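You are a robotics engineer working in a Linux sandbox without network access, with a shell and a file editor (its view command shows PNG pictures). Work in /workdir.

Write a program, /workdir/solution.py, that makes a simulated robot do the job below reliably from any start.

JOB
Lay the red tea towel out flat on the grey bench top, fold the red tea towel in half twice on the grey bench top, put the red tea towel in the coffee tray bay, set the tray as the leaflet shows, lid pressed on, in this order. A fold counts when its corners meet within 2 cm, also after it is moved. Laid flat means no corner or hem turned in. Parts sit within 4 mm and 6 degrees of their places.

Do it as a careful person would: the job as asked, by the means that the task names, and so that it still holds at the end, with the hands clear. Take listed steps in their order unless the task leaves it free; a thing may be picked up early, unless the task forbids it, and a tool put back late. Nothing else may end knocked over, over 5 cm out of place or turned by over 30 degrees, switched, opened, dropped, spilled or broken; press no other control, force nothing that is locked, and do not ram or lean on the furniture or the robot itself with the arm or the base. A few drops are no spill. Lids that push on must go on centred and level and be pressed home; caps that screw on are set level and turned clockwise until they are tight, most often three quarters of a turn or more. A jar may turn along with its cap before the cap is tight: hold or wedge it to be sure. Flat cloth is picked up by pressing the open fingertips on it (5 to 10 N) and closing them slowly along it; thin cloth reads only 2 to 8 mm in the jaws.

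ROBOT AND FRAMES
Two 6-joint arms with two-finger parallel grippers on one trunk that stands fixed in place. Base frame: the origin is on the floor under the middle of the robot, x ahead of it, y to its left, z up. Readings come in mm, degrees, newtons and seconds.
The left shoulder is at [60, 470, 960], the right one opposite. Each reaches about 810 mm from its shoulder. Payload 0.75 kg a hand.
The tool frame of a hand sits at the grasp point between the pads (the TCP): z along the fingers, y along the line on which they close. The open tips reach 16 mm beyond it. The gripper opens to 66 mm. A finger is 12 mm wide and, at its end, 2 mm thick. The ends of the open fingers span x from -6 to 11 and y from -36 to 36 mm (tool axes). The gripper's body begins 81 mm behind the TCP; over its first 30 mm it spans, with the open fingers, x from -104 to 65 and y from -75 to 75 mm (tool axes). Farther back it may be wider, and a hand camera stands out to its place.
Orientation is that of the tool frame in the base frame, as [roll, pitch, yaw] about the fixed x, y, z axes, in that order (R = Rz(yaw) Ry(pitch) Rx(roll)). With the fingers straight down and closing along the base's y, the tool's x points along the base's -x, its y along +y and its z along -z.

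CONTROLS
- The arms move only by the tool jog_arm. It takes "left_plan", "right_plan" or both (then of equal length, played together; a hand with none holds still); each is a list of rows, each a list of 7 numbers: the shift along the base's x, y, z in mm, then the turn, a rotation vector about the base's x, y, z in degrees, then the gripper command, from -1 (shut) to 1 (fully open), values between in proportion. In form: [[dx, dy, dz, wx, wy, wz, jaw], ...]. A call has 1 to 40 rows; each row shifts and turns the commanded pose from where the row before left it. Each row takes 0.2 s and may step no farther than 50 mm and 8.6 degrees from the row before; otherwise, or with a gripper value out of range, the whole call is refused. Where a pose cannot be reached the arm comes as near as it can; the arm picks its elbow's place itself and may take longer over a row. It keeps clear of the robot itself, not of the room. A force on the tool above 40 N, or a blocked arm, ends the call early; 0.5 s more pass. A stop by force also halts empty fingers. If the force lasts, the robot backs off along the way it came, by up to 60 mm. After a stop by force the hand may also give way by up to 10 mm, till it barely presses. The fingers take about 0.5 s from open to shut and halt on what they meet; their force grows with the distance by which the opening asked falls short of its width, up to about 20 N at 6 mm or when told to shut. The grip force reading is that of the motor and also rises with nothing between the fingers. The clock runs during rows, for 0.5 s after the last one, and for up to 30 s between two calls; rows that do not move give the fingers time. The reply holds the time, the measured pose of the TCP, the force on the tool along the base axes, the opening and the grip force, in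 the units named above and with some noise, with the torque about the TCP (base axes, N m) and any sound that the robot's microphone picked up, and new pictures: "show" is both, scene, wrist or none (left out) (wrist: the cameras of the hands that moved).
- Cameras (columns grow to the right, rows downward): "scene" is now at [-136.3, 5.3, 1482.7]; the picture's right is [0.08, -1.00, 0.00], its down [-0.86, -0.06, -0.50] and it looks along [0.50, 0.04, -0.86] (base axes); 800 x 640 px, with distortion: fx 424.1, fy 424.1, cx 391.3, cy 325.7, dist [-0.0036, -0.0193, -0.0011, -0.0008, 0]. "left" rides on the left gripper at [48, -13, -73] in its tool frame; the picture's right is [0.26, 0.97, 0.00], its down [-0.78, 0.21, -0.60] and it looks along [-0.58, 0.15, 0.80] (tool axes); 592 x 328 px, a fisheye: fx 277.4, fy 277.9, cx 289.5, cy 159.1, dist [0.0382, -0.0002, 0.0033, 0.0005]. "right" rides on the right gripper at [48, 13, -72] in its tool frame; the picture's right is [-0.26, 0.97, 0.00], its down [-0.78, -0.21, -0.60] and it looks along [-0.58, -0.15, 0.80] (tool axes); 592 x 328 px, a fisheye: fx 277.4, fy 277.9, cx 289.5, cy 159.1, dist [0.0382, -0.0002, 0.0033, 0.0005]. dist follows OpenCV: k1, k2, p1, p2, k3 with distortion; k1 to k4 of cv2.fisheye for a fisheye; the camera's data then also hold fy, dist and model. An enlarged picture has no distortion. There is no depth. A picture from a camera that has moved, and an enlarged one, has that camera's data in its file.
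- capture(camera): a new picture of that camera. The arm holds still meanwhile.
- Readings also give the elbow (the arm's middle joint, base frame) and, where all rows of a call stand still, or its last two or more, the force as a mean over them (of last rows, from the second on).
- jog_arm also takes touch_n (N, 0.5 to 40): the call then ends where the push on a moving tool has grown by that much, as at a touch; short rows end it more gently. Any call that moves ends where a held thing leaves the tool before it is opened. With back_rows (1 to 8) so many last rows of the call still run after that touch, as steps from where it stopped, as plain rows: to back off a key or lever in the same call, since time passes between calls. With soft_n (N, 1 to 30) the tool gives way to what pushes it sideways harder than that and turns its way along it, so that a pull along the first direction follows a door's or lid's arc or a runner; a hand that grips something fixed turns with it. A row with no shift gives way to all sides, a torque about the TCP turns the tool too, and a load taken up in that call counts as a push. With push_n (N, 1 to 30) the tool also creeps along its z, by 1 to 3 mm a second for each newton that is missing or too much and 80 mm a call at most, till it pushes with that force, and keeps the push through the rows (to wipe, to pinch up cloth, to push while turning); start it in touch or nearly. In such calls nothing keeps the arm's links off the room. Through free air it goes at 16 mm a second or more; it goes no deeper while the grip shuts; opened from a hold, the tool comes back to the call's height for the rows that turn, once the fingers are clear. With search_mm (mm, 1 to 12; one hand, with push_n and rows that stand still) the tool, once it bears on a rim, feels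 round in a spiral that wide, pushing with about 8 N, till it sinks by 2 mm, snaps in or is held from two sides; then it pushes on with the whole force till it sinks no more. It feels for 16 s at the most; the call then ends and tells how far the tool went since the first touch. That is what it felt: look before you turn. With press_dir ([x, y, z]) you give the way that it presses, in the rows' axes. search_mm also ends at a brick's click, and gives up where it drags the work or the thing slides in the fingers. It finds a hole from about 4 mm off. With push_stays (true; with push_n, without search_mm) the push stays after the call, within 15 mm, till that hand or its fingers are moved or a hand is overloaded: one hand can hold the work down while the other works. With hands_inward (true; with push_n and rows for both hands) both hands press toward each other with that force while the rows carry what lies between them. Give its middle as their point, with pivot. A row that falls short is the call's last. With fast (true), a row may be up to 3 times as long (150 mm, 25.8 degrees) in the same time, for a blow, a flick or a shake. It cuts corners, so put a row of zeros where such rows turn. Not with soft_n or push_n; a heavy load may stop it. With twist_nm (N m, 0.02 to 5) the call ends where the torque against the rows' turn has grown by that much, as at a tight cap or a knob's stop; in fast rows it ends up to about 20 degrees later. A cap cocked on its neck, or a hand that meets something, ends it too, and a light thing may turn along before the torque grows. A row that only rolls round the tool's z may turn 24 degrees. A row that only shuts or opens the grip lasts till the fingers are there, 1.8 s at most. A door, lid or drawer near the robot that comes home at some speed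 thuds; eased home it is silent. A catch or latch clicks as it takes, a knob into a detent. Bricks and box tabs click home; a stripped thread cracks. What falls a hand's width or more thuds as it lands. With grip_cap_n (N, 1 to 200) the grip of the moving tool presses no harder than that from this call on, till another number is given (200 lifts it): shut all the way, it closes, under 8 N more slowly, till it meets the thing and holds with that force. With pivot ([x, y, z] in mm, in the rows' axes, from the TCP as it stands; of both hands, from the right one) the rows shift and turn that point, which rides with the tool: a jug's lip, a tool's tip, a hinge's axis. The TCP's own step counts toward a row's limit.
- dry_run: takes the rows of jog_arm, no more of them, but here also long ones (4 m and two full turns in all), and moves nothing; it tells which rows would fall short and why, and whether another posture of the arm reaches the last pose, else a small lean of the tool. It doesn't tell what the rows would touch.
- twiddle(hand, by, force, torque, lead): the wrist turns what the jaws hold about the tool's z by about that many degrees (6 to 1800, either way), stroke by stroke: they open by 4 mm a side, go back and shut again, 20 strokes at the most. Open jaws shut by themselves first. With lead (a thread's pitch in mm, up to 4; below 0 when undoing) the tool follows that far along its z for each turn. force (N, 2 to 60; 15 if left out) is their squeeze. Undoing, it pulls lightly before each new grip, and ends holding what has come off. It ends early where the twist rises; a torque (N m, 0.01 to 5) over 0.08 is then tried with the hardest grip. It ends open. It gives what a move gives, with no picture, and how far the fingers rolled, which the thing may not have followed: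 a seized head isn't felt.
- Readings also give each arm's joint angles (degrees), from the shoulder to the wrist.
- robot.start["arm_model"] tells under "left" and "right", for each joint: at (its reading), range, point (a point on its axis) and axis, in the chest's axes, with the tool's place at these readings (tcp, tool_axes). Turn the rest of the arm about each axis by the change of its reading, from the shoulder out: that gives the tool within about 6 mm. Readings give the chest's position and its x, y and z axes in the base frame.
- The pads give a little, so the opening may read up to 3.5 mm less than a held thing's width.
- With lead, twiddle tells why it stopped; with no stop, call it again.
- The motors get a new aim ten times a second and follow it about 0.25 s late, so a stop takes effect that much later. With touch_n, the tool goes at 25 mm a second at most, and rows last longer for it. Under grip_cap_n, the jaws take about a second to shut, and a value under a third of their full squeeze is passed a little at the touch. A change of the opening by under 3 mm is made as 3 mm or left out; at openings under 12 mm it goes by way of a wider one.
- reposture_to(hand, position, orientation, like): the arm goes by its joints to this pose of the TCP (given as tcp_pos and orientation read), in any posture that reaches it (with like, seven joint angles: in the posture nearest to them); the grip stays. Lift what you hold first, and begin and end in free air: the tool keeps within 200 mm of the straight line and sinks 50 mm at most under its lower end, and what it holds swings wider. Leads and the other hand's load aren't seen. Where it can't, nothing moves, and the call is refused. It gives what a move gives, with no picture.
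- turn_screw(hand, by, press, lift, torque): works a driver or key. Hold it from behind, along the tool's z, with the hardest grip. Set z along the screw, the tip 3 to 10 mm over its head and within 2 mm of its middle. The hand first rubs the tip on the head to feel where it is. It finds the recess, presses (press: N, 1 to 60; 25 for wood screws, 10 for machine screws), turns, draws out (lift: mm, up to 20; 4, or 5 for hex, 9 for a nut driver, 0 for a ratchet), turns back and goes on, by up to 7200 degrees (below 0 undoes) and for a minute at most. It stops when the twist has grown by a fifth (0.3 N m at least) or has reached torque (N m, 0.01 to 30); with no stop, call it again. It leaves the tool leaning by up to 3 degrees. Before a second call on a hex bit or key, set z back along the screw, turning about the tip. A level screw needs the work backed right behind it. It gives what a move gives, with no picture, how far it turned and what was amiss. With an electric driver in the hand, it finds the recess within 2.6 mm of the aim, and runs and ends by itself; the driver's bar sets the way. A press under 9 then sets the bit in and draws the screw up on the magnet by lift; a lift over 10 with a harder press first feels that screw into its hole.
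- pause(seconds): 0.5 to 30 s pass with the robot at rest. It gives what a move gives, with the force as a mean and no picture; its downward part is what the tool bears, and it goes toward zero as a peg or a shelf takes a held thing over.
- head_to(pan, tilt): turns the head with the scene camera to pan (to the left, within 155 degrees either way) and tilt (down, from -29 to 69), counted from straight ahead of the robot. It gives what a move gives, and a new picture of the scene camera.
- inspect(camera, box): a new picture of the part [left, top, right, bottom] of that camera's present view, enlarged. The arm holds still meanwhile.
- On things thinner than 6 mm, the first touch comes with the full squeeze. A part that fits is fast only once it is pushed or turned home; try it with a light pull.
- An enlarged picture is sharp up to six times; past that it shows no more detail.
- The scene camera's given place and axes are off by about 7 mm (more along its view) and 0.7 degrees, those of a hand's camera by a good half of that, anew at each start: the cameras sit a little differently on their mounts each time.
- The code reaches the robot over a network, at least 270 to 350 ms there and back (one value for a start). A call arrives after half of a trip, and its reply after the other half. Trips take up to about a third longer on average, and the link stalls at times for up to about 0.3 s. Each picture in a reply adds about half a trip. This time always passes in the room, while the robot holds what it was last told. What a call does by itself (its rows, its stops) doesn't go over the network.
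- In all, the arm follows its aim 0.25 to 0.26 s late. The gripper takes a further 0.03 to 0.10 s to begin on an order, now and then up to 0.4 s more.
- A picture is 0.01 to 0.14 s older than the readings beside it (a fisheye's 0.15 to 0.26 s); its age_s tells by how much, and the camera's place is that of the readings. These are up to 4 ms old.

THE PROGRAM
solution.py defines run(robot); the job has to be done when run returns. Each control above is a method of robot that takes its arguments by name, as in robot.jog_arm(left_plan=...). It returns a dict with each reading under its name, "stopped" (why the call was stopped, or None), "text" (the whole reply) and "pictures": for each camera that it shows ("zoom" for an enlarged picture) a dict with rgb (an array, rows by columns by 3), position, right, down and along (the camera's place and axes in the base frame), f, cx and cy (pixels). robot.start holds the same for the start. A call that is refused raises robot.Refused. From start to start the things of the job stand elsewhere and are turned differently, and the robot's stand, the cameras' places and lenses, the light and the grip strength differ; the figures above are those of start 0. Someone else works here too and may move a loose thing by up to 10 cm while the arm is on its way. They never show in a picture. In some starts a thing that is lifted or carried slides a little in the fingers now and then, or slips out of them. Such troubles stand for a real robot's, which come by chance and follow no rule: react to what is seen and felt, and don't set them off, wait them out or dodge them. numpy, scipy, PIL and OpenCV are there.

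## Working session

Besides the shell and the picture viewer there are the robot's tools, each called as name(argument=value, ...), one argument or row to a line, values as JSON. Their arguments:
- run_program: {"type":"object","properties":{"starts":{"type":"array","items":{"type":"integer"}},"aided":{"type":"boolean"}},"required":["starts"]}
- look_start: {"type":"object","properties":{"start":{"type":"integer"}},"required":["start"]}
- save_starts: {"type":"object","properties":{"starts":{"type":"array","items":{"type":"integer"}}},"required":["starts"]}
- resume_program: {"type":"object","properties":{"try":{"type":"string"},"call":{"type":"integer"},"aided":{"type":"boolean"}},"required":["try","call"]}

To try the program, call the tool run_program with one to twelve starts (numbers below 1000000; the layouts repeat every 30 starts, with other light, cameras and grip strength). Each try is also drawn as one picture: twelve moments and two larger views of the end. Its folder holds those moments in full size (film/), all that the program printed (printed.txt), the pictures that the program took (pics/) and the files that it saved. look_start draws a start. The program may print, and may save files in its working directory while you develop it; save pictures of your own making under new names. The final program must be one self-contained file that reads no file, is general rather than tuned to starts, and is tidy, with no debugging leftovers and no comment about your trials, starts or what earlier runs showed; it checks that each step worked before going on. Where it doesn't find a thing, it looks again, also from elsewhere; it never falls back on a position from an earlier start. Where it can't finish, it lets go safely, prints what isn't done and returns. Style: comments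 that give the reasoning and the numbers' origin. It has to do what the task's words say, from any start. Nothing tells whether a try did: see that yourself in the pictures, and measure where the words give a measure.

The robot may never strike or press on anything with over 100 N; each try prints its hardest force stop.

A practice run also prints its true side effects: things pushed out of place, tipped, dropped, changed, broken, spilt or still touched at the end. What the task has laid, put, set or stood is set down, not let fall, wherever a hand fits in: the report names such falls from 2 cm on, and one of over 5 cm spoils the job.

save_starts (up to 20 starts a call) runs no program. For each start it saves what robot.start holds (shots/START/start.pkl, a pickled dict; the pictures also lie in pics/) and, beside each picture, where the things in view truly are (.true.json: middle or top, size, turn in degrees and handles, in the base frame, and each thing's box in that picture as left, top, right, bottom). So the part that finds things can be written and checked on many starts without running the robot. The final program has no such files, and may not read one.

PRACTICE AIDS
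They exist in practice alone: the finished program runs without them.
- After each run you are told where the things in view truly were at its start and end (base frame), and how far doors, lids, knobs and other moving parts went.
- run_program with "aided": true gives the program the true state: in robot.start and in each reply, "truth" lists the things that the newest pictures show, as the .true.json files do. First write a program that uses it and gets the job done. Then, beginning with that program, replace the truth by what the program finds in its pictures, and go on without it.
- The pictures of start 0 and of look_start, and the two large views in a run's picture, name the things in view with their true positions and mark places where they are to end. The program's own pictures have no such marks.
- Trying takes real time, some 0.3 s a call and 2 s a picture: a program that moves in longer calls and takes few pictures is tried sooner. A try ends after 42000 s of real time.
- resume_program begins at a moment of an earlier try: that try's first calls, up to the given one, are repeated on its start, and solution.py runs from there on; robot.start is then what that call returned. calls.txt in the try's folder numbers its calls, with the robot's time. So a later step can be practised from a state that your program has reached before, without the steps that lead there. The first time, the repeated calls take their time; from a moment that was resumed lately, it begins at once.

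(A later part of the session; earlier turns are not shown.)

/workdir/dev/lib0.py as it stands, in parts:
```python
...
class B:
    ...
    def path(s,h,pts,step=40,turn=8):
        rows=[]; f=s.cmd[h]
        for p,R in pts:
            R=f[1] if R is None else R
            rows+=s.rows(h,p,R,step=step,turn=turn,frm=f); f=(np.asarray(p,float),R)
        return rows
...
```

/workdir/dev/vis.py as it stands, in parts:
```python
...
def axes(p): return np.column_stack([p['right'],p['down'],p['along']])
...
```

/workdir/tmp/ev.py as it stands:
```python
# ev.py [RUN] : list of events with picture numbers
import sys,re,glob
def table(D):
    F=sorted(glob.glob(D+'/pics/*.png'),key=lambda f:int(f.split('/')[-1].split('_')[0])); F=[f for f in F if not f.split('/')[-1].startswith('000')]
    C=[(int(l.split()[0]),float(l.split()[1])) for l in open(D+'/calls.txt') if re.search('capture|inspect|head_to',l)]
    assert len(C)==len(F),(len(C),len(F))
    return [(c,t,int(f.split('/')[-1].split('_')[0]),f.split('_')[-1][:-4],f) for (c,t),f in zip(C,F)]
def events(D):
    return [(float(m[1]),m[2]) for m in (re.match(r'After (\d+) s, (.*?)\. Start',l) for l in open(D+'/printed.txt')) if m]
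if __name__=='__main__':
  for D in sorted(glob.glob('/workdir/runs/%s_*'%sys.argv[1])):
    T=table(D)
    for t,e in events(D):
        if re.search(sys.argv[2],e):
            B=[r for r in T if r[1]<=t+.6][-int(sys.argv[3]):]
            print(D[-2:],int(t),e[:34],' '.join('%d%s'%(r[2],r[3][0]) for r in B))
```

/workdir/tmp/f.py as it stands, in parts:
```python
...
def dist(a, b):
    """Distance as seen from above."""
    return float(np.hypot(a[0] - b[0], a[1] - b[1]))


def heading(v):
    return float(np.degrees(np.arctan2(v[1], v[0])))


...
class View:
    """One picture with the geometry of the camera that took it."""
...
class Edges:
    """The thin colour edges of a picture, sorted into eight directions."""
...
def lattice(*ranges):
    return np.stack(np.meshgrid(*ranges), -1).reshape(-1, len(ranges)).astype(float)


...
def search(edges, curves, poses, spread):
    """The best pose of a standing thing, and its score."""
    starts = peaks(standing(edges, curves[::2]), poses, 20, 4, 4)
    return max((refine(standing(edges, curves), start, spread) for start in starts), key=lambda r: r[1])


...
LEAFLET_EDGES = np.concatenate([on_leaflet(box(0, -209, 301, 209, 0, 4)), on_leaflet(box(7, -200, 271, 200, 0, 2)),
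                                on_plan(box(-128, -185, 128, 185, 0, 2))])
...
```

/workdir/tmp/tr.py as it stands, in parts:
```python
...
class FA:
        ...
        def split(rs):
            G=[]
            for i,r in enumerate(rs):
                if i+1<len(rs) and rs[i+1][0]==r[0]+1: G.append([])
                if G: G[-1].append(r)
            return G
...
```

View /workdir/tmp/m.png

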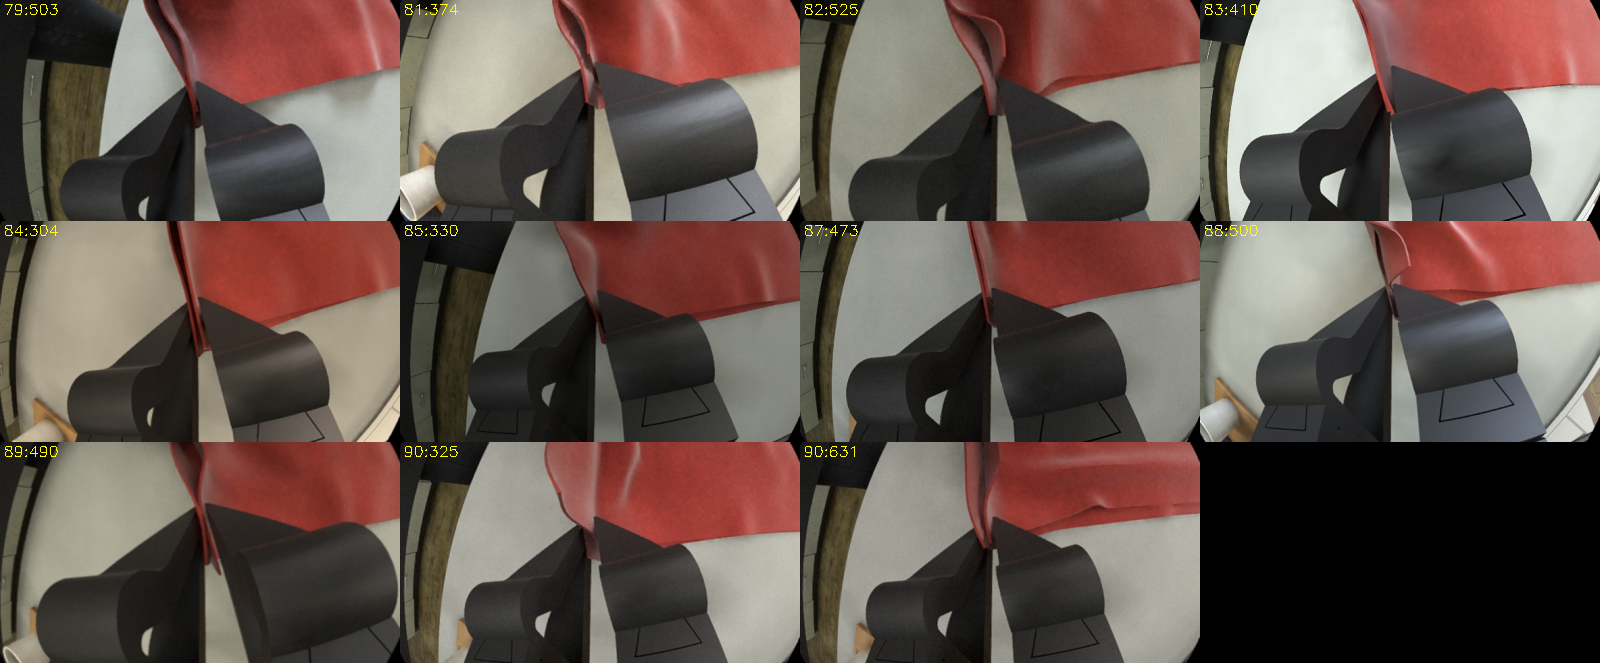

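```bash
cd /workdir; for s in 84 87; do echo "## $s"; awk '/STOWED/{p=1} p{print}' runs/177_start$s/log.txt | grep -v "torque grew" | sed -E 's/ +/ /g' | cut -c1-140 | head -70; done; ls runs/177_start81/pics | sed -E 's/^[0-9]+_//' | sort | uniq -c; sed -n 1,400p dev/crock.py
```

```text
## 84
348 STOWED 713.0
353 tray w 5.7
 tray 0.74 [400.1 204.5 -0.5]
 tray seen [400.1 204.5 -0.5]
365 tray w 25.8
 tray 0.73 [395.7 -8.5 -0.2]
 tray seen [395.7 -8.5 -0.2]
374 tray w 27.4
 tray 0.74 [398. -22.3 -0.3]
 tray seen [398. -22.3 -0.3]
 tray 0.75 [404. -25. -0.3]
scene [404.1 -25. -0.3 1.6] 0.75
leaflet 0.47
 plan cost [1.6 1.5 0.5 0.9 0.5 0.6]
386 sugar pot ===== t=794 wh0.71 su0.57 li0.49 wh0.48 bl0.47 bl0.46 mi0.41
 seen 0.63 [ 0.7 -0.3 -1.1 -1.3 0.1]
 plan [17.6 20. 45.6 62.7]
 first 0.55 [-9.4 -7.2 4.4 2.3 -2.1] [-2.8 -2.1 -3.9 0.1 -0.1 0.1]
 second 0.55 [ 0.5 -0.3 -0.7 -0.3 1.4]
 at grip [-0.1 -0.2 1.7]
396 gripped 820.0 r p [ 439.6 -294.7 801.4] F [ 0. -0.7 4.3] w 49.0 22.7
 sight 0.26 [10.7 10.1 -2.6] [-1.5 -1.2 -1.7]
 sight 0.27 [ 9.5 9.9 -3.2] [-1.4 -1. -1.4]
 hand 0.55 scene 0.29 [-0.1 -0. -0.1 0.1 0.1] [-1. -0.3 -0.8 -1.4 -0.3]
 true [-7.4 1. 21.5] tilt 0 0 ERR [ 1.4 -0.5 0.7]
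413 down 0.8 26:0.9 23:0.8 19:1.1 15:0.6 9:0.7 6:1.1 2:1.0 1:0.8
 tray 0.74 [404.2 -24.9 -0.3]
 seen 0.59 [-0.6 -0.2 2.5 0. -0.6]
419 lid ===== t=860 wh0.71 bl0.46 wh0.46 bl0.45 mi0.44 li0.41
 seen 0.44 [ 0. -0.5 -0.7 0.2 -1.3]
 plan [17.6 20. 34.9 62.7]
 first 0.56 [-8.5 -6. 4.7 3.2 0.7] [-2.5 -2.4 -2.8 0.1 -0.1 0.1]
 second 0.45 [ 0.4 -1.7 -0.6 0. -1.5]
 at grip [ 0.4 -0.3 0.9]
429 gripped 882.7 r p [ 439.1 -380. 779.6] F [-3.5 -1.4 2. ] w 17.9 22.6
 sight 0.24 [10.2 9.6 -1.9] [-1.3 -1. -1.6]
 sight 0.25 [ 8.7 9.9 -1.4] [-1.1 -1. -1.3]
 hand 0.48 scene 0.23 [ 0.7 0.5 -0.9 -0.3 -1.5] [-0.8 0.5 -0.9 -1.7 0.6]
 true [-2.4 3. 22.8] [820.0, 854.0] tilt 3 2 ERR [ 1.1 -0.7 0.3]
446 down 2.6 22:0.5 18:0.9 17:1.5 16:3.9 9:1.2 7:1.5 5:1.1 4:0.8 3:2.6
 touch 15:2.6 13:1.6 11:2.8 5:0.3 4:1.4 4:1.7 4:0.9 4:1.5 4:1.8 3:1.6 [-0.9 0. 8.2]
 press [-0.7 -0.7 1.6] [ 2.1 5.6 34.1]
 tray 0.74 [404.2 -24.9 -0.3]
 seen 0.44 [-1.5 -0.8 1.8 -1.1 1.4]
472 milk flask ===== t=954 wh0.70 mi0.52 bl0.47 wh0.47 bl0.45
 seen 0.38 [ 0.2 -0.1 -0.2 -2. 3.1]
 plan [17.4 20. 94.5 56.4]
 first 0.36 [-0.1 -1.6 -2.9 0.6 1.4] [-2.5 -3.2 -3.9 0.1 -0.1 0.2]
 second 0.33 [ 3. 0.8 -3.7 1.1 -0. ]
 at grip [0. 0.3 0.7]
483 gripped 977.5 r p [ 305.9 -146.7 802.4] F [ 0. -0.4 2.1] w 0.0 18.1
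 VAIN
 tray 0.74 [404.1 -24.9 -0.3]
 seen 0.16 [-7.9 5. -1.7 6.6 3.3]
489 milk flask ===== t=986 wh0.71 bl0.47 wh0.46 bl0.44 mi0.44
 seen 0.47 [-2.6 1.3 1.6 -0.1 0.1]
 plan [17.6 20. 36.3 56.4]
 first 0.38 [-9.6 -5.2 1.6 -4.1 -1.1] [-2.3 -2.3 -3.3 0.1 -0.1 0.1]
 second 0.36 [-0.9 -1.4 1.5 2.4 0.2]
 at grip [ 0.9 -1.9 1.5]
500 gripped 1010.0 r p [ 509.3 -345.5 813.7] F [ 0.8 -0.3 3.8] w 37.2 23.0
 sight 0.32 [ 9.8 9.6 -2. ] [-1.4 -1.2 -1.2]
 sight 0.29 [ 9. 9.7 -1.5] [-1.6 -0.9 -1.2]
 hand 0.37 scene 0.29 [ 0.1 0.1 -1.3 0.2 0.1] [-0.3 0. 1.4 -0.2 0.2]
 true [-1.4 0. 27. ] tilt 1 1 ERR [ 0.2 -0.8 -1.5]
515 down -1.2 26:1.8 21:2.1 18:0.4 14:0.4 11:0.8 6:0.8 1:1.0 -1:0.5
 tray 0.71 [404.2 -24.9 -0.3]
 seen 0.56 [-2.7 0.5 4.1 0.7 -0.5]
521 blue cup ===== t=1048 wh0.72 bl0.47 wh0.46 bl0.45
 seen 0.64 [-2.3 0.7 2.9 -3.1 -0.8]
## 87
510 STOWED 964.2
514 tray w 5.9
 tray 0.72 [441.5 210.9 2.9]
 tray seen [441.5 210.9 2.9]
525 tray w 25.2
 STOP 526 stopped in row 4 (right hand): the held thing left the tool; the commanded pose is now the measured 
 tray 0.70 [440.2 189.9 1.7]
 tray seen [440.2 189.9 1.7]
535 tray w 6.2
 tray 0.72 [428.4 -2.8 3.3]
 tray seen [428.4 -2.8 3.3]
545 tray w 5.9
 tray 0.72 [428.2 -26.1 3.4]
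 tray seen [428.2 -26.1 3.4]
 tray 0.73 [433.1 -29. 3.4]
scene [433.2 -29. 3.4 1.9] 0.74
leaflet 0.47
 plan cost [1.5 1.4 0.4 0.5 0.4 0.5]
557 sugar pot ===== t=1063 wh0.76 wh0.62 bl0.58 su0.57 bl0.52 li0.49 mi0.31
 seen 0.63 [-1.1 0.4 1. -0.9 0.8]
 plan [17.6 20. 42.5 60.7]
 first 0.48 [-10. -5.1 6.3 0.5 -2.6] [ 1.6 2.4 -0.8 -0. -0. 0.3]
 second 0.54 [ 1.2 -2.8 0.4 0.7 0.4]
 at grip [-0.6 -1.5 0.7]
569 gripped 1090.5 r p [ 480.9 -306.3 801.5] F [-1.1 0.5 1.6] w 49.3 33.3
 sight 0.32 [ 9.5 8.1 -3.8] [-2.5 -1. 1.6]
 sight 0.25 [ 8.2 10. -3.7] [-2.7 -0.9 2.1]
 hand 0.50 scene 0.32 [-0.5 0.5 0.1 0.1 0.1] [-0.6 -0.7 -0.8 -1.6 -0.9]
 true [-3.1 4.5 27.5] tilt 1 1 ERR [ 1.7 0.7 -0. ]
589 down 0.9 27:1.2 24:1.7 21:1.6 16:0.8 11:1.4 12:2.3 11:1.6 11:0.4 8:1.2 5:1.0 2:1.2 1:2.1
 tray 0.73 [433.1 -29. 3.4]
 seen 0.64 [-1.2 0.5 2.8 -0.6 -0.5]
595 lid ===== t=1131 wh0.75 wh0.63 bl0.55 bl0.53 li0.47 mi0.43
 seen 0.50 [-1.4 0.4 1.1 -0.2 1. ]
 plan [17.6 20. 32.1 60.7]
 first 0.45 [-11.2 -4.2 7.5 2.6 -2.2] [ 1.6 2.8 -0.7 -0.1 -0. 0.3]
 second 0.42 [ 1.1 -3.5 1.7 0.8 -1.1]
CUT
    103 left.json
    103 left.png
     41 right.json
     41 right.png
     17 scene.json
     17 scene.png
     49 zoom.json
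     49 zoom.png
# ---------------------------------------------------------------------------
# Setting the tray
# ---------------------------------------------------------------------------

# How far below its top the fingertips reach on each shape, its width there, and the opening that clears it.
GRIPS = {CUP: (25, 53, 66), POT: (25, 50, 66), FLASK: (23, 38, 60), LID: (12, 18, 40)}
TRAY_VIEW = -18, 50     # the head's pan and tilt that take in tray, board and leaflet


def hand_balls(width):
    """Balls (x, y, z, radius) in tool axes that cover the fingers, the body, the camera and its housing."""
    fingers = [(4, side * (width / 2 + out), z, r) for side in (-1, 1)
               for out, z, r in ((1, 12, 4), (3, -4, 7), (7, -25, 11), (14, -50, 16))]
    return vec(*fingers, (0, 50, -100, 26), (0, -50, -100, 26), (52, 13, -78, 18), (-85, 0, -115, 32), (-45, 0, -110, 28))


def clearance(arm, p, R, width, items, leaflet):
    """The least gap between the hand and the crockery, the leaflet, or the robot's own platform and turntable."""
    balls = hand_balls(width)
    centres = p + balls[:, :3] @ R.T
    sheet = (centres - at_height(leaflet, BENCH)) @ about_z(leaflet[2])
    gaps = [np.maximum(centres[:, 0] - PLATFORM[0], centres[:, 2] - PLATFORM[1]),
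            np.hypot(*(centres - arm.shoulder)[:, :2].T) - 125,
            np.maximum(sheet @ np.cross(LEAFLET_SLOPE, vec(0, 1, 0)), abs(sheet[:, 1]) - 210)]
    for item in items:
        above = (centres - item.top) @ item.axis
        aside = np.linalg.norm(np.cross(centres - item.top, item.axis), axis=1) - item.shape.radius
        gaps.append(np.where(above > 0, np.hypot(above, aside.clip(0)), aside))
    return float((np.min(gaps, 0) - balls[:, 3]).min())


def grip_pose(item, side, lean):
    """The fingers on either side of a thing's top, leaning toward the camera's side so that it looks straight in."""
    R = turn(np.cross(UP, item.axis), item.tilt) @ leaning(down(side), toward(side), lean)
    half = GRIPS[item.shape][0] / 2
    return item.top - half * item.axis - R @ (TIPS - vec(0, 0, half)), R


def plan_grip(arm, item, goal, others, leaflet):
    """One lean for both taking and setting down, and the camera's side for each, leaving the most room."""
    def choices(thing, lean, width):
        for off in (-100, -80, -60, -40, -20, 20, 40, 60, 80, 100):
            side = arm.bearing(thing.top) + off
            p, R = grip_pose(thing, side, lean)
            if all(arm.reaches(p + shift, R) for shift in (25 * toward(side - off), 70 * UP)):
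                yield min(clearance(arm, p, R, width, others, leaflet), 9) - 0.01 * abs(off), side, off
    _, width, opening = GRIPS[item.shape]
    plans = [(take + put - 0.05 * abs(lean - 20) - (a * b < 0), lean, first, second)
             for lean in range(0, 41, 5) for puts in [list(choices(goal, lean, width + 9))]
             for take, first, a in choices(item, lean, opening) for put, second, b in puts]
    L('   plan',np.array(max(plans)) if plans else None) #D
    return max(plans)[1:] if plans else None


def take(arm, item, side, lean):
    """Grip a piece of crockery. Returns it in tool axes, or None if it was not there or not caught."""
    _, width, opening = GRIPS[item.shape]
    p, R = grip_pose(item, side, lean)
    high = 65 * item.axis + 10 * toward(side)
    arm.move(*travel(arm, p + high, R, 900), width=FULL_WIDTH, step=45)
    arm.calibrate()
    edges = Edges(arm.look())
    poses = item.pose + lattice(range(-39, 40, 3), range(-39, 40, 3), (-10, 0, 10), [0], [0])
    likely = peaks(item.shape.score(edges), poses, 5, 4, 2)
    first = max((Item(item.kind, pose).fitted(edges, [2, 2, 4, 3, 3], 1) for pose in likely), key=lambda found: found.score)
    L('   first %.2f'%first.score,first.pose-item.pose,arm.camera_error); show(edges.view,first) #D
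    if first.score < 0.25 or dist(first.top, item.top) > 35:
        return None
    # The hand's true lean is some degrees off its reading, so the thing seems to drift as the hand comes down.
    # Two looks measure that drift and tell where it will end.
    p, before = p + first.top - item.top, arm.p
    low = 27 if item.shape is LID else 33
    arm.settle(p + low * item.axis, R, within=2.5, step=12, width=opening)
    edges = Edges(arm.look())
    second = first.fitted(edges, [2.5, 2.5, 2.5, 3, 3], 3)
    L('   second %.2f'%second.score,second.pose-first.pose); show(edges.view,second) #D
    if second.score < 0.25:
        return None
    drift = np.clip(flat(second.top - first.top) / ((before - arm.p) @ item.axis), -0.1, 0.1)
    p = p + second.top - first.top + low * drift
    arm.settle(p + (low - 5) * item.axis, R, within=1.5, tries=2, step=8)
    if arm.go(p, R, step=6, touch_n=12)["stopped"] and arm.p[2] > p[2] + 6:
        arm.go(arm.p + 50 * UP, step=12)
        return None
    L('   at grip',arm.p-p) #D
    arm.grip(width + 4)
    arm.grip(0)
    st(arm,'gripped') #D
    if abs(arm.width - width) > 6:
        arm.grip(opening)
        arm.go(arm.p + 50 * UP, step=12)
        return None
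    return [(item.top - grip_pose(item, side, lean)[0]) @ R, item.axis @ R]


class Sight:
    """Where a hand truly is among the things that the scene camera has mapped."""

    def __init__(self, arm):
        self.arm, self.offset, self.twist = arm, np.zeros(3), np.eye(3)
        self.sure = False

    p = property(lambda self: self.arm.p + self.offset)
    R = property(lambda self: self.twist @ self.arm.R)

    def _true(self, view):
        view = copy.copy(view)
        view.position, view.axes = self.p + self.twist @ (view.position - self.arm.p), self.twist @ view.axes
        return view

    def look(self, curves, centre):
        """Take a picture, match mapped curves to it, and return it with the camera's true pose."""
        taken = self.arm.look()
        edges = Edges(self._true(taken))
        doubt = vec(2, 2, 2, 0.6, 0.6, 0.6) if self.sure else vec(10, 10, 7, 2.5, 2.5, 2.5)

        def score(errors, blur):
            spin = Rotation.from_rotvec(errors[:, 3:], degrees=True).as_matrix()
            moved = (curves - centre) @ spin.swapaxes(1, 2)[:, None] + centre + errors[:, None, None, :3]
            return edges.support(moved, blur) - 0.003 * ((errors / doubt) ** 2).sum(1)
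        reaches = (0.25, 0.5) if self.sure else (0.25, 0.5, 1, 1, 1.5)
        best = max((refine(score, np.zeros(6), doubt * reach, 2 if self.sure else 8 * reach) for reach in reaches),
                   key=lambda r: r[1])
        for _ in range(5):
            best = max(best, refine(score, best[0], np.minimum(doubt, (2, 2, 5, 2, 2, 0.7)), 2), key=lambda r: r[1])
        error, merit = best
        back = Rotation.from_rotvec(-error[3:], degrees=True).as_matrix()
        self.offset, self.twist = centre + back @ (self.p - centre - error[:3]) - self.arm.p, back @ self.twist
        self.sure, edges.view = merit > 0.19, self._true(taken)
        L('   sight %.2f'%merit,self.offset,rotation_vector(self.twist)) #D
        return edges

    def go(self, p, R, **how):
        self.arm.settle(p - self.offset, self.twist.T @ R, **how)


def lower(sight, foot, seat, entry):
    """Let a held piece down until it bears, and return how high its foot then is above the seat.

    Shoulder and elbow stick whenever they reverse, so they only ever go on down; the wrist steers."""
    arm, idle = sight.arm, 0.0
    for _ in range(30):
        error = seat - sight.p - sight.R @ foot
        height, before = -error[2], arm.p[2]
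        aside = 0.8 * flat(error) * (height > entry - 3)
        drop = 0 if height < entry + 7 and np.linalg.norm(aside) > 1 else 4
        lever = arm.R @ (foot + vec(0, 0, HAND))
        spin = np.cross(lever, aside) / (lever @ lever)
        arm.rows([[*(np.cross(spin, HAND * arm.R[:, 2]) - drop * UP), *np.degrees(spin), arm.jaw]] + still(arm, 1))
        sunk = before - arm.p[2]
        idle = 0 if sunk > 3 or height > entry + 5 else max(0, idle + drop - sunk)
        _t.append('%.0f:%.1f'%(height,np.linalg.norm(error[:2]))) #D
        if idle > (5 if height < 3.5 else 9 if height > entry - 2 else 14) or arm.force[2] > 18:
            break
    arm.slack[1], arm.strain[1] = 1, np.degrees(idle / dist(arm.p, arm.shoulder))
    return (sight.p + sight.R @ foot - seat)[2]


def put(bot, sight, held, goal, side, lean, tray, others):
    """Carry the held piece over its place, line it up by both cameras, and lower it in. False if it was lost."""
    arm, shape = sight.arm, goal.shape
    width = GRIPS[shape][1]
    p, R = grip_pose(goal, side, lean)
    over = p[2] + max([TRAY_RIM] + [other.top[2] for other in others]) + 16 - goal.foot[2]
    arm.move(*travel(arm, at_height(p, over), R, over), step=22, twist=6)
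    inside = [other for other in others if min(dist(ring, other.foot) for ring in placed(RINGS, tray)) < 10]
    free = [edges for ring, edges in zip(RINGS, RING_EDGES) if all(dist(placed(ring, tray), other.foot) > 30 for other in inside)]
    curves = np.concatenate([placed(np.concatenate([TRAY_WALLS, TRAY_FOOT, *free]), tray)]
                            + [other.shape.outline(other.pose[None], sight.p + 80 * UP)[0] for other in inside])
    entry = 7 if shape is LID else RING_TOP - TRAY_FLOOR
    top, axis = held
    for attempt in range(7):
        if arm.width < width - 8:
            L('LOST') #D
            return False
        edges = sight.look(curves, goal.foot)
        item = goal.moved(sight.p + sight.R @ top, sight.R @ axis)
        g=item.pose #D
        item = max((item.fitted(edges, reach * vec(2.5, 2.5, 2.5, 3, 3)) for reach in (1, 2.5)), key=lambda one: one.score)
        show(edges.view,item,curves); h=item #D
        if attempt:
            aside = item.fitted(Edges(bot.zoom(item.top - 20 * UP, 110)), [1.2, 1.2, 1.2, 2, 2], 3)
            item = Item(item.kind, (item.pose + aside.pose) / 2)
            L('   hand %.2f scene %.2f'%(h.score,aside.score),h.pose-g,aside.pose-h.pose); tr(bot,item,goal) #D
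        top, axis = (item.top - sight.p) @ sight.R, item.axis @ sight.R
        R = turn(np.cross(item.axis, UP), item.tilt) @ sight.R
        p = goal.top - R @ top
        if not attempt:
            sight.go(at_height(p, sight.p[2]), R, tries=1, step=12)
        if not attempt or item.tilt > 1.5 or dist(item.foot, goal.foot) > 4:
            sight.go(p + (entry + 16) * UP, R, within=3, tries=2, step=12)
        if attempt:
            height = lower(sight, top - shape.height * axis, goal.foot + 2.2 * (attempt > 2) * toward(90 * attempt), entry)
            L(_n[0],'  down %.1f'%height,' '.join(_t)); _t.clear(); #D
            if height < (5.5 if shape is LID else 5):
                break
            arm.move((arm.p + 28 * UP, None), (arm.p + 18 * UP, None), step=8)
            sight.sure = attempt % 2 == 1 or shape is LID
    arm.grip(width + 10)
    arm.go(arm.p + (30 if shape is LID else 60) * UP, step=12)
    return True


def press_lid(sight, goal):
    """Press the knob with the shut fingertips: 25 N seat any lid, and the joints' friction takes about 7 more."""
    arm, R = sight.arm, sight.R
    arm.grip(0)
    tip = min((vec(x, 0, TIP) for x in (0, 8)), key=lambda tip: (R @ tip)[2])
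    sight.go(goal.top - R @ tip + 14 * UP, R, within=3, tries=2, step=8)
    lower(sight, tip, goal.top, 2)
    L('   touch',' '.join(_t),arm.force); _t.clear() #D
    for _ in range(12):
        if not arm.load(-5 * UP + 0.8 * flat(goal.top - sight.p - sight.R @ tip)) or arm.force[2] > 33.5:
            break
    L('   press',sight.p+sight.R@tip-goal.top,arm.force) #D
    arm.move((arm.p, None), (arm.p + 50 * UP, None), step=12)


def stand_clear(arm):
    p = vec(300, 700 * arm.side, 1040)
    side = np.sign(wrap(heading(arm.R[:, 0]) - arm.bearing(arm.p)))
    arm.move(*travel(arm, p, down(arm.bearing(p) + 90 * side), 930), step=48, twist=8.4)


def find_tray(bot, near):
    """The tray's pose, or None. An empty tray scores about 0.7, and chance edges 0.2."""
    edges = Edges(bot.zoom(at_height(near, RING_TOP), 290))
    poses = near + lattice(range(-112, 113, 7), range(-112, 113, 7), range(-12, 13, 3))
    tray, merit = search(edges, TRAY_EDGES, poses, [4, 4, 1.5])
    L('   tray %.2f'%merit,tray) #D
    return tray if merit > 0.3 else None


def calibrate_scene(bot, tray):
    """Put the scene camera right along its view, where its error is largest, by the tray's known size."""
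    if tray is None:
        return None
    edges = Edges(bot.zoom(at_height(tray, RING_TOP), 260))
    ray = unit(at_height(tray, RING_TOP) - edges.view.position)

    def score(poses, blur):
        return edges.support(placed(TRAY_EDGES, poses[:, :3]) - poses[:, 3, None, None, None] * ray, blur)
    pose, merit = max((refine(score, [*tray, 0], [5, 5, 1, 12]) for _ in range(3)), key=lambda r: r[1])
    L('scene',pose,'%.2f'%merit) #D
    if merit < 0.4:
        return None
    bot.scene_error[:3] += pose[3] * ray @ edges.view.axes
    return pose[:3]


def place_of(kind, ring, tray):
    """A piece as it is to stand in a ring; the lid's plug goes 7.8 mm into the pot."""
    height = SHAPES[kind].height + (POT.height - 7.8) * (kind == "lid")
    return Item(kind, [*placed(RINGS[ring] + height * UP, tray), 0, 0])


def sweep(arm, site, kind, taken, vain):
    """Look for a piece from above with the hand's camera, for when others hide it from the head."""
    found = []
    for spot in site.tray[:2] + vec((-90, -290), (110, -290), (110, -420), (-90, -420), (10, -350), (0, -110)):
        side = arm.bearing(spot) + 60
        R = leaning(down(side), toward(side), 36)
        arm.move(*travel(arm, at_height(spot, 900) - 48 * R[:, 0] + 72 * R[:, 2], R, 900), width=FULL_WIDTH, step=45)
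        found += [item for item in survey(arm.look(), site, spot, (150, 150), [kind], taken, vain) if item.score > 0.35]
    return found


def move_piece(bot, sight, item, goal, others, tray, leaflet):
    """Move one piece to its place. Tells whether the hand got hold of it."""
    plan = plan_grip(sight.arm, item, goal, others, leaflet)
    held = plan and take(sight.arm, item, plan[1], plan[0])
    if held and put(bot, sight, held, goal, plan[2], plan[0], tray, others) and goal.shape is LID:
        press_lid(sight, goal)
    stand_clear(sight.arm)
    return bool(held)


def seen_near(bot, guess):
    """The piece that the head sees close to where one is expected, or None."""
    edges = Edges(bot.zoom(guess.top - 20 * UP, 110))
    found = guess.fitted(edges, [3, 3, 1.5, 4, 4], 4)
    L('   seen %.2f'%found.score,found.pose-guess.pose); show(edges.view,found) #D
    return found if found.score > 0.3 and looks_like(guess.kind, edges.view, found.top) else None


def sits(item, goal, eye):
    """Within the job's 4 mm and 6 degrees, less what the picture may be off. It says little about depth, so the
    line of sight is followed to the right height; a piece that stands on its ring is 10 mm too high."""
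    if item is None or item.tilt > 5 or item.top[2] > goal.top[2] + 8:
        return False
    return dist(eye + (item.top - eye) * (goal.top - eye)[2] / (item.top - eye)[2], goal.top) < 3.6


def set_piece(bot, site, sight, before, step, after):
    """Carry out one step of the leaflet, (kind, ring), until the head sees the piece in its place."""
    kind, item, vain = step[0], None, []
    for attempt in range(9):
        goal, done = place_of(*step, site.tray), [place_of(*earlier, site.tray) for earlier in before]
        middle, taken = site.tray[:2] + (20, -250), [piece.top for piece in done]
        view = bot.zoom(at_height(middle, 780), 300)
        loose = survey(view, site, middle, (290, 250), [kind] + [later for later, _ in after], taken)
        L(_n[0],kind,'===== t=%d'%bot.clock,' '.join('%s%.2f'%(i.kind[:2],i.score) for i in loose)) #D
        if item is None:
            untried = survey(view, site, middle, (290, 250), [kind], taken, vain) if vain else loose
            item = min((one for one in untried if one.kind == kind),
                       key=lambda one: dist(one.top, goal.top) - 2000 * min(one.score, 0.45), default=None)
            closer = item and seen_near(bot, item)
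            item = closer if closer and apart([closer], taken, 42) else item
        if item is None:
            item = max(sweep(sight.arm, site, kind, taken, vain), key=lambda one: one.score, default=None)
            L('   SWEEP',item and (item.score,item.pose)) #D
        if item is None:
            vain = []
            stand_clear(sight.arm)
            continue
        sight.sure = kind == "lid" and attempt == 0     # the hand was there a moment ago with the pot
        others = [other for other in apart(loose, [item.top], 25) if other.score > 0.35] + done
        if not move_piece(bot, sight, item, goal, others, site.tray, site.leaflet):
            vain.append(item.top)
            L('   VAIN') #D
        site.tray = look_for(bot, "the tray", *TRAY_VIEW, lambda: find_tray(bot, site.tray))
        goal = place_of(*step, site.tray)
        item = seen_near(bot, goal)
        item and tr(bot,item,goal) #D
        if sits(item, goal, bot.scene.position):
            return
    raise Undone("the " + kind + " is not in its place")


def set_tray(bot, site):
    """The leaflet's steps fill the rings from the far end, with the lid straight after the pot."""
    stand_clear(bot.right)
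    site.tray = look_for(bot, "the tray", *TRAY_VIEW, lambda: calibrate_scene(bot, find_tray(bot, site.tray)))
    kinds = look_for(bot, "the leaflet's plan", *TRAY_VIEW, site.read_plan)
    steps = [(kind, ring) for ring, kind in enumerate(kinds)]
    steps.insert(kinds.index("sugar pot") + 1, ("lid", kinds.index("sugar pot")))
    sight = Sight(bot.right)
    for count, step in enumerate(steps):
        set_piece(bot, site, sight, steps[:count], step, steps[count + 1:])
    L('ALL DONE',bot.clock) #D
    [seen_near(bot,place_of(*s,site.tray)) for s in steps] #D
```

```bash
cd /workdir; awk '/UNDONE t=771/{p=1} p{print}' runs/177_start83/log.txt | grep -v "torque grew" | sed -E 's/ +/ /g' | cut -c1-170 | tail -16
cat > tmp/lf.py <<'E'
import sys,glob,json,cv2,numpy as np
sys.path.insert(0,'/workdir/tmp')
from f import *
from ev import table
def load(p):
    j=json.load(open(p[:-4]+'.json')); j['rgb']=cv2.imread(p)[...,::-1]; return View(j)
for D in sorted(glob.glob('/workdir/runs/%s_*'%sys.argv[1])):
    l=[x for x in open(D+'/log.txt') if x.startswith('site')][0]
    lf=np.array(re.findall(r'\[(.*?)\]',l)[1].split(),float); o=''; last=None
    for c,t,n,k,f in table(D):
        if k!='scene': continue
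        v=load(f)
        if abs(heading(v.axes[:,2])-8)>3: continue
        p,m=search(Edges(v),LEAFLET_EDGES,lf+lattice(range(-16,25,8),range(-32,17,8),range(-3,4,3)),[5,5,2])
        if m<0.25: continue
        if last is None: last=p; lc=c
        if dist(p,last)>4: o+=' [%d-%d: %.0f %.0f]'%(lc,c,*(p-last)[:2]); last=p
        lc=c
    print(D[-2:],lf[:2],o)
E
head -c 600 runs/177_start83/pics/000_scene.json; timeout 250 python3 tmp/lf.py 177
```

```text
495 LONG HEM 959.3
 taut 340/340 +7.6(16.0)
 BITE l 27 -0 18 -8 261
 BITE r 30 3 21 13 279
 span 346 of 360
512 SHEET t=993 601,-187,1 610,186,13 326,216,13 307,-175,5 top 13 open 0.98
 sides short [-2.3 7.5 5.6 -1.4] blunt [2.8 3.9 4.5 4.3] ang [100. 90. 94. 96.] area 0.993 4
522 DRAGGED t=1018 652,-185,1 639,187,13 357,201,13 363,-191,5 top 13 open 0.97
 l shift [0. 0.] level 0.1 z 742
 HOLD l a0 d47 w 9.6 f 32
 STOP 550 stopped in row 5 (right hand): the force on the tool passed its limit at 42 N (the readings are from
557 trace r [-9.9 40. ] floor 747 entry 160 off 1 end 62 31: E0 E0 M0 40,0 creep 1 w 65.7
 STOP 571 stopped in row 6 (right hand): the force on the tool passed its limit at 46 N (the readings are from
578 trace r [-8.8 74. ] floor 747 entry 147 off -4 end 62 30: E0 E0 M0 40,0 creep 1 w 65.7
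602 trace r [10.3 93. ] floor 747 entry 100 off -4 end 29 -2: E15 M38 40,32 40,32 40,45 24,44 creep 1 w 1.7
CUT
{"position": [-131.6, 0.4, 1487.4], "right": [0.0056, -1.0, 0.0], "down": [-0.8306, -0.0047, -0.5568], "along": [0.5568, 0.0031, -0.8307], "f": 406.8, "cx": 391.3, "cy": 325.7, "fy": 406.8, "dist": [-0.0036, -0.0193, -0.0011, -0.0008, 0], "model": "radial", "age_s": 0.111}79 [ 735.1 -218. ]  [5-56: 5 1] [56-85: 4 -1] [85-155: 5 -3] [155-190: -14 2] [500-568: 14 -2]
80 [ 720.6 -129.3] 
81 [616.6 -95.2] 
82 [679.3 -77.6] 
83 [ 676.1 -202.3]  [408-478: 4 2] [478-511: -4 -2]
84 [ 618.3 -120.3]  [5-54: 5 -0] [54-89: 1 7] [89-122: -2 -8]
85 [ 716.3 -142.7] 
86 [ 647.7 -240. ]  [54-83: 5 -1] [83-118: -5 0] [126-215: 8 -2] [215-248: -8 2] [409-542: 8 -2] [542-576: -8 2]
87 [ 676.8 -133.4] 
88 [ 628.5 -146.7]  [55-88: 14 10] [88-122: -11 -10] [122-132: 6 2] [132-216: -6 -2] [494-561: 13 -5] [561-594: -13 5]
89 [622.6 -79.7]  [56-83: 6 7] [83-201: 0 -10] [201-249: -2 9] [249-286: -1 -5] [484-570: 8 -5]
90 [681.4 -19.7] 
```

```bash
cd /workdir; sed -n 538,557p runs/177_start83/calls.txt | tr '\n' ';'; python3 - <<'E'
import sys; sys.path.insert(0,'/workdir/tmp')
from ev import table
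print([(c,n,k[0]) for c,t,n,k,f in table('/workdir/runs/177_start83') if 520<=c<=580])
E
python3 tmp/sh.py 177 SHEET 0 7
```

```text
538 1051.4 s jog_arm;539 1057.9 s jog_arm;540 1058.2 s capture;541 1058.8 s capture;542 1061.2 s jog_arm;543 1063.7 s jog_arm;544 1064.1 s capture;545 1066.7 s jog_arm;546 1069.6 s jog_arm;547 1069.9 s capture;548 1070.4 s capture;549 1073.7 s jog_arm;550 1075.5 s jog_arm;551 1075.9 s capture;552 1076.4 s capture;553 1080.0 s jog_arm;554 1080.4 s capture;555 1082.2 s jog_arm;556 1082.5 s capture;557 1084.2 s jog_arm;[(521, 569, 's'), (522, 570, 'z'), (524, 572, 'l'), (525, 573, 'l'), (530, 578, 'l'), (537, 585, 'l'), (540, 588, 'r'), (541, 589, 'r'), (544, 592, 'r'), (547, 595, 'r'), (548, 596, 'r'), (551, 600, 'r'), (552, 601, 'r'), (554, 603, 'r'), (556, 605, 'r'), (561, 610, 'r'), (562, 611, 'r'), (565, 614, 'r'), (568, 617, 'r'), (569, 618, 'r'), (572, 621, 'r'), (573, 622, 'r'), (575, 624, 'r'), (577, 626, 'r')]
30
```

View /workdir/tmp/m.png

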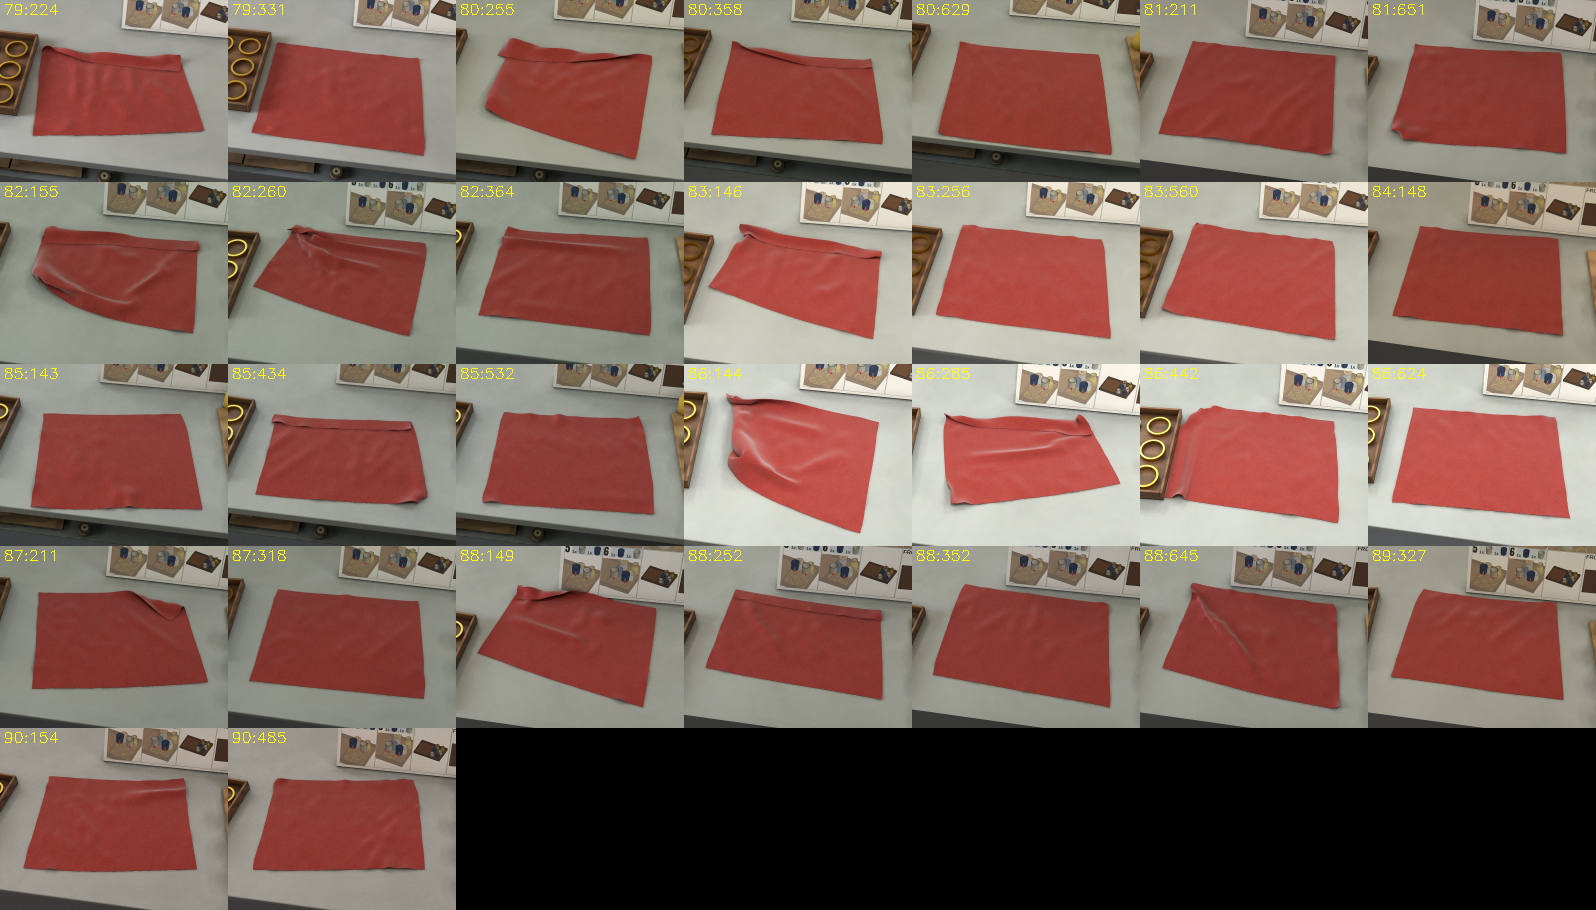

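```bash
cd /workdir; grep -h -E "span [0-9]+ of" runs/177_*/log.txt | awk '{printf "%d:%d ",NR-1,$4-$2}'; python3 tmp/sh.py 177 SHEET -5,-4,-3,-2 8 0,2,3,7,8,10,15,17,18,21,23,24
```

```text
0:15 1:11 2:20 3:23 4:15 5:7 6:10 7:13 8:9 9:7 10:15 11:16 12:14 13:16 14:10 15:18 16:20 17:22 18:18 19:22 20:16 21:17 22:13 23:16 24:15 25:12 26:14 27:14 28:4 29:5 12
```

View /workdir/tmp/m.png

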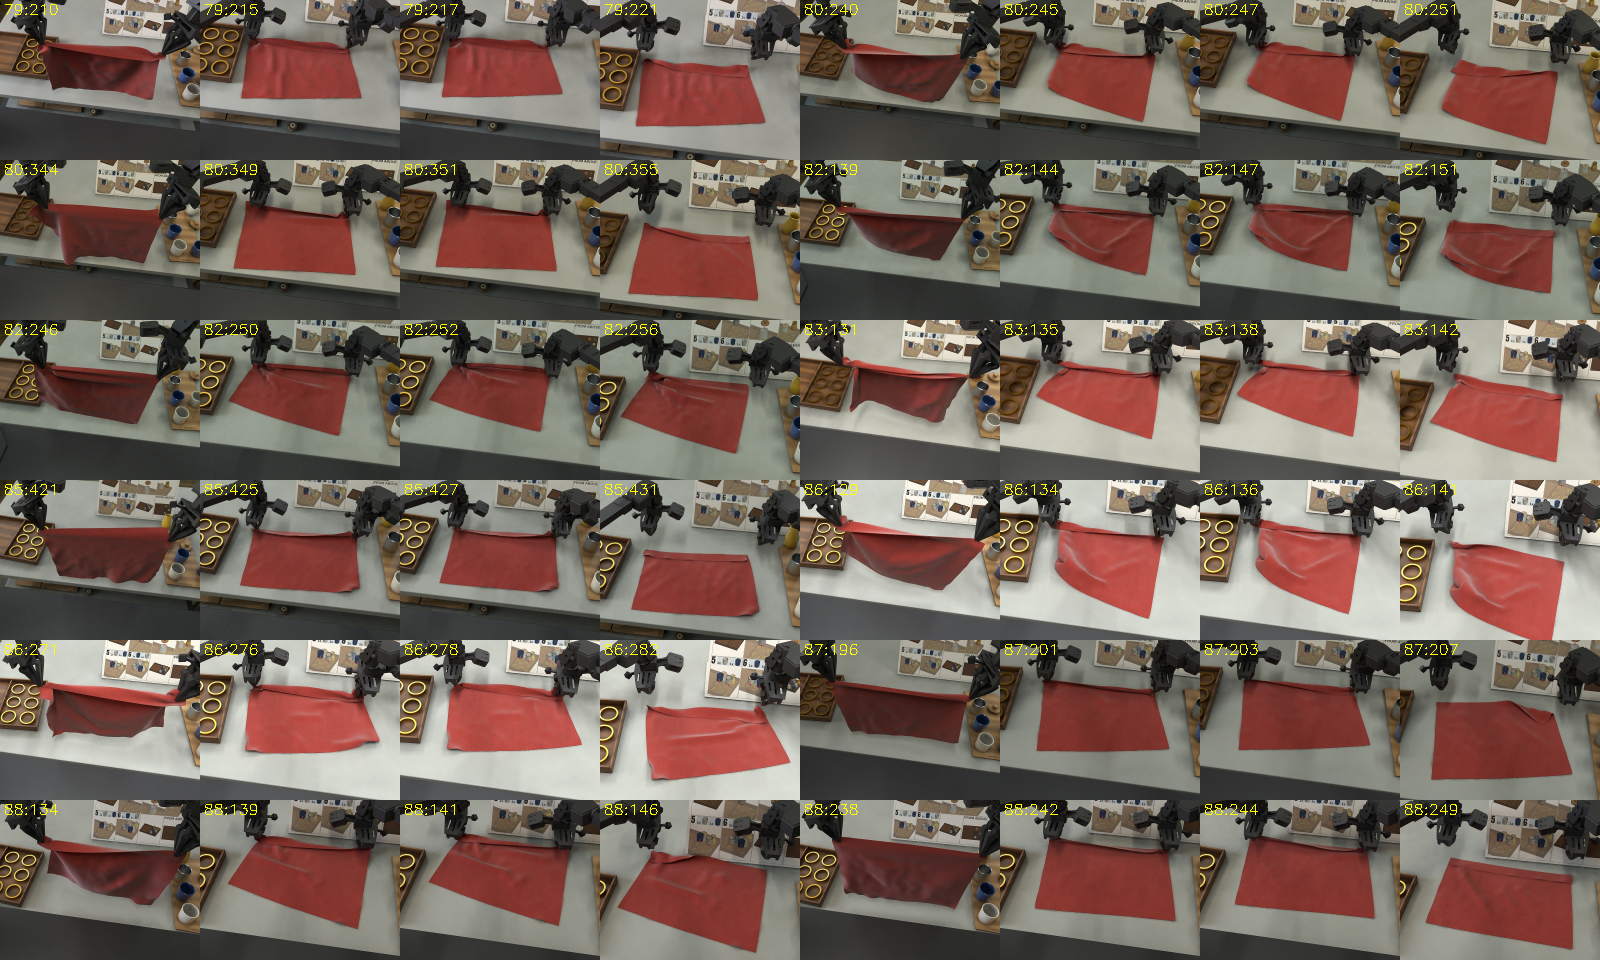

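```bash
cd /workdir; python3 tmp/sh.py 177 "scoop a" -1,0 4; for x in 79:121 81:530 89:219 80:188 87:144 87:200 85:297; do s=${x%:*}; n=${x#*:}; echo "## $x"; grep -B3 "STOP $n" runs/177_start$s/log.txt | sed -E 's/ +/ /g' | cut -c1-110; done
```

```text
12
## 79:121
 l shift [-13.3 -33.6] level 2.3 z 742
 HOLD l a22 d28 w 2.0 f 3 (20 3 13)
116 LONG HEM 241.1
 STOP 121 stopped in row 3 (left hand): the held thing left the tool; the commanded pose is now the measured o
## 81:530
506 catch l [ 411.6 -52.2 1190.8] len 237 w 11.5 true d [ 37. 49. 264. 271.]
529 catch r [ 361.6 67.5 1043.4] len 440 w 1.8 true d [ 23. 254. 372. 458.]
529 DIAGONAL 968.5
 STOP 530 stopped in row 12 (left hand): the held thing left the tool; the commanded pose is now the measured 
## 89:219
 l shift [-15.7 -36.5] level 6.5 z 740
 HOLD l a22 d26 w 1.7 f 23 (32 -4 -4)
218 LONG HEM 410.4
 STOP 219 stopped in row 8 (left hand): the held thing left the tool; the commanded pose is now the measured o
## 80:188
 tip [358.2 -55.6] ang 92 blunt 1 d 355 shows 1.00
 STOP 182 stopped in row 21 (right hand): the torque grew by the amount asked; the commanded pose is now the m
 r shift [ 0.9 14. ] level 5.8 z 741
 STOP 188 stopped in row 6 (right hand): the held thing left the tool; the commanded pose is now the measured 
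## 87:144
 tip [419.2 149.6] ang 92 blunt 2 d 357 shows 1.00
 STOP 136 stopped in row 18 (left hand): the torque grew by the amount asked; the commanded pose is now the me
 l shift [ -4.7 -21.3] level 3.4 z 742
 STOP 144 stopped in row 5 (left hand): the held thing left the tool; the commanded pose is now the measured o
## 87:200
189 DRAGGED t=368 621,230,4 540,-121,2 364,-180,1 356,216,1 top 30 open 0.89
 STOP 195 stopped in row 16 (left hand): the torque grew by the amount asked; the commanded pose is now the me
 l shift [0. 0.] level 1.2 z 742
 STOP 200 stopped in row 14 (left hand): the held thing left the tool; the commanded pose is now the measured 
## 85:297
 HOLD r a11 d28 w 2.8 f 4 (-20 -0 24) (-11 4 36)
 end 0.67 [481.2 13.8] 42 guess off [-6.6 19.5]
 aim [10.5 9.3] [-5.9 8.2]
 STOP 297 stopped in row 5 (right hand): the held thing left the tool; the commanded pose is now the measured 
```

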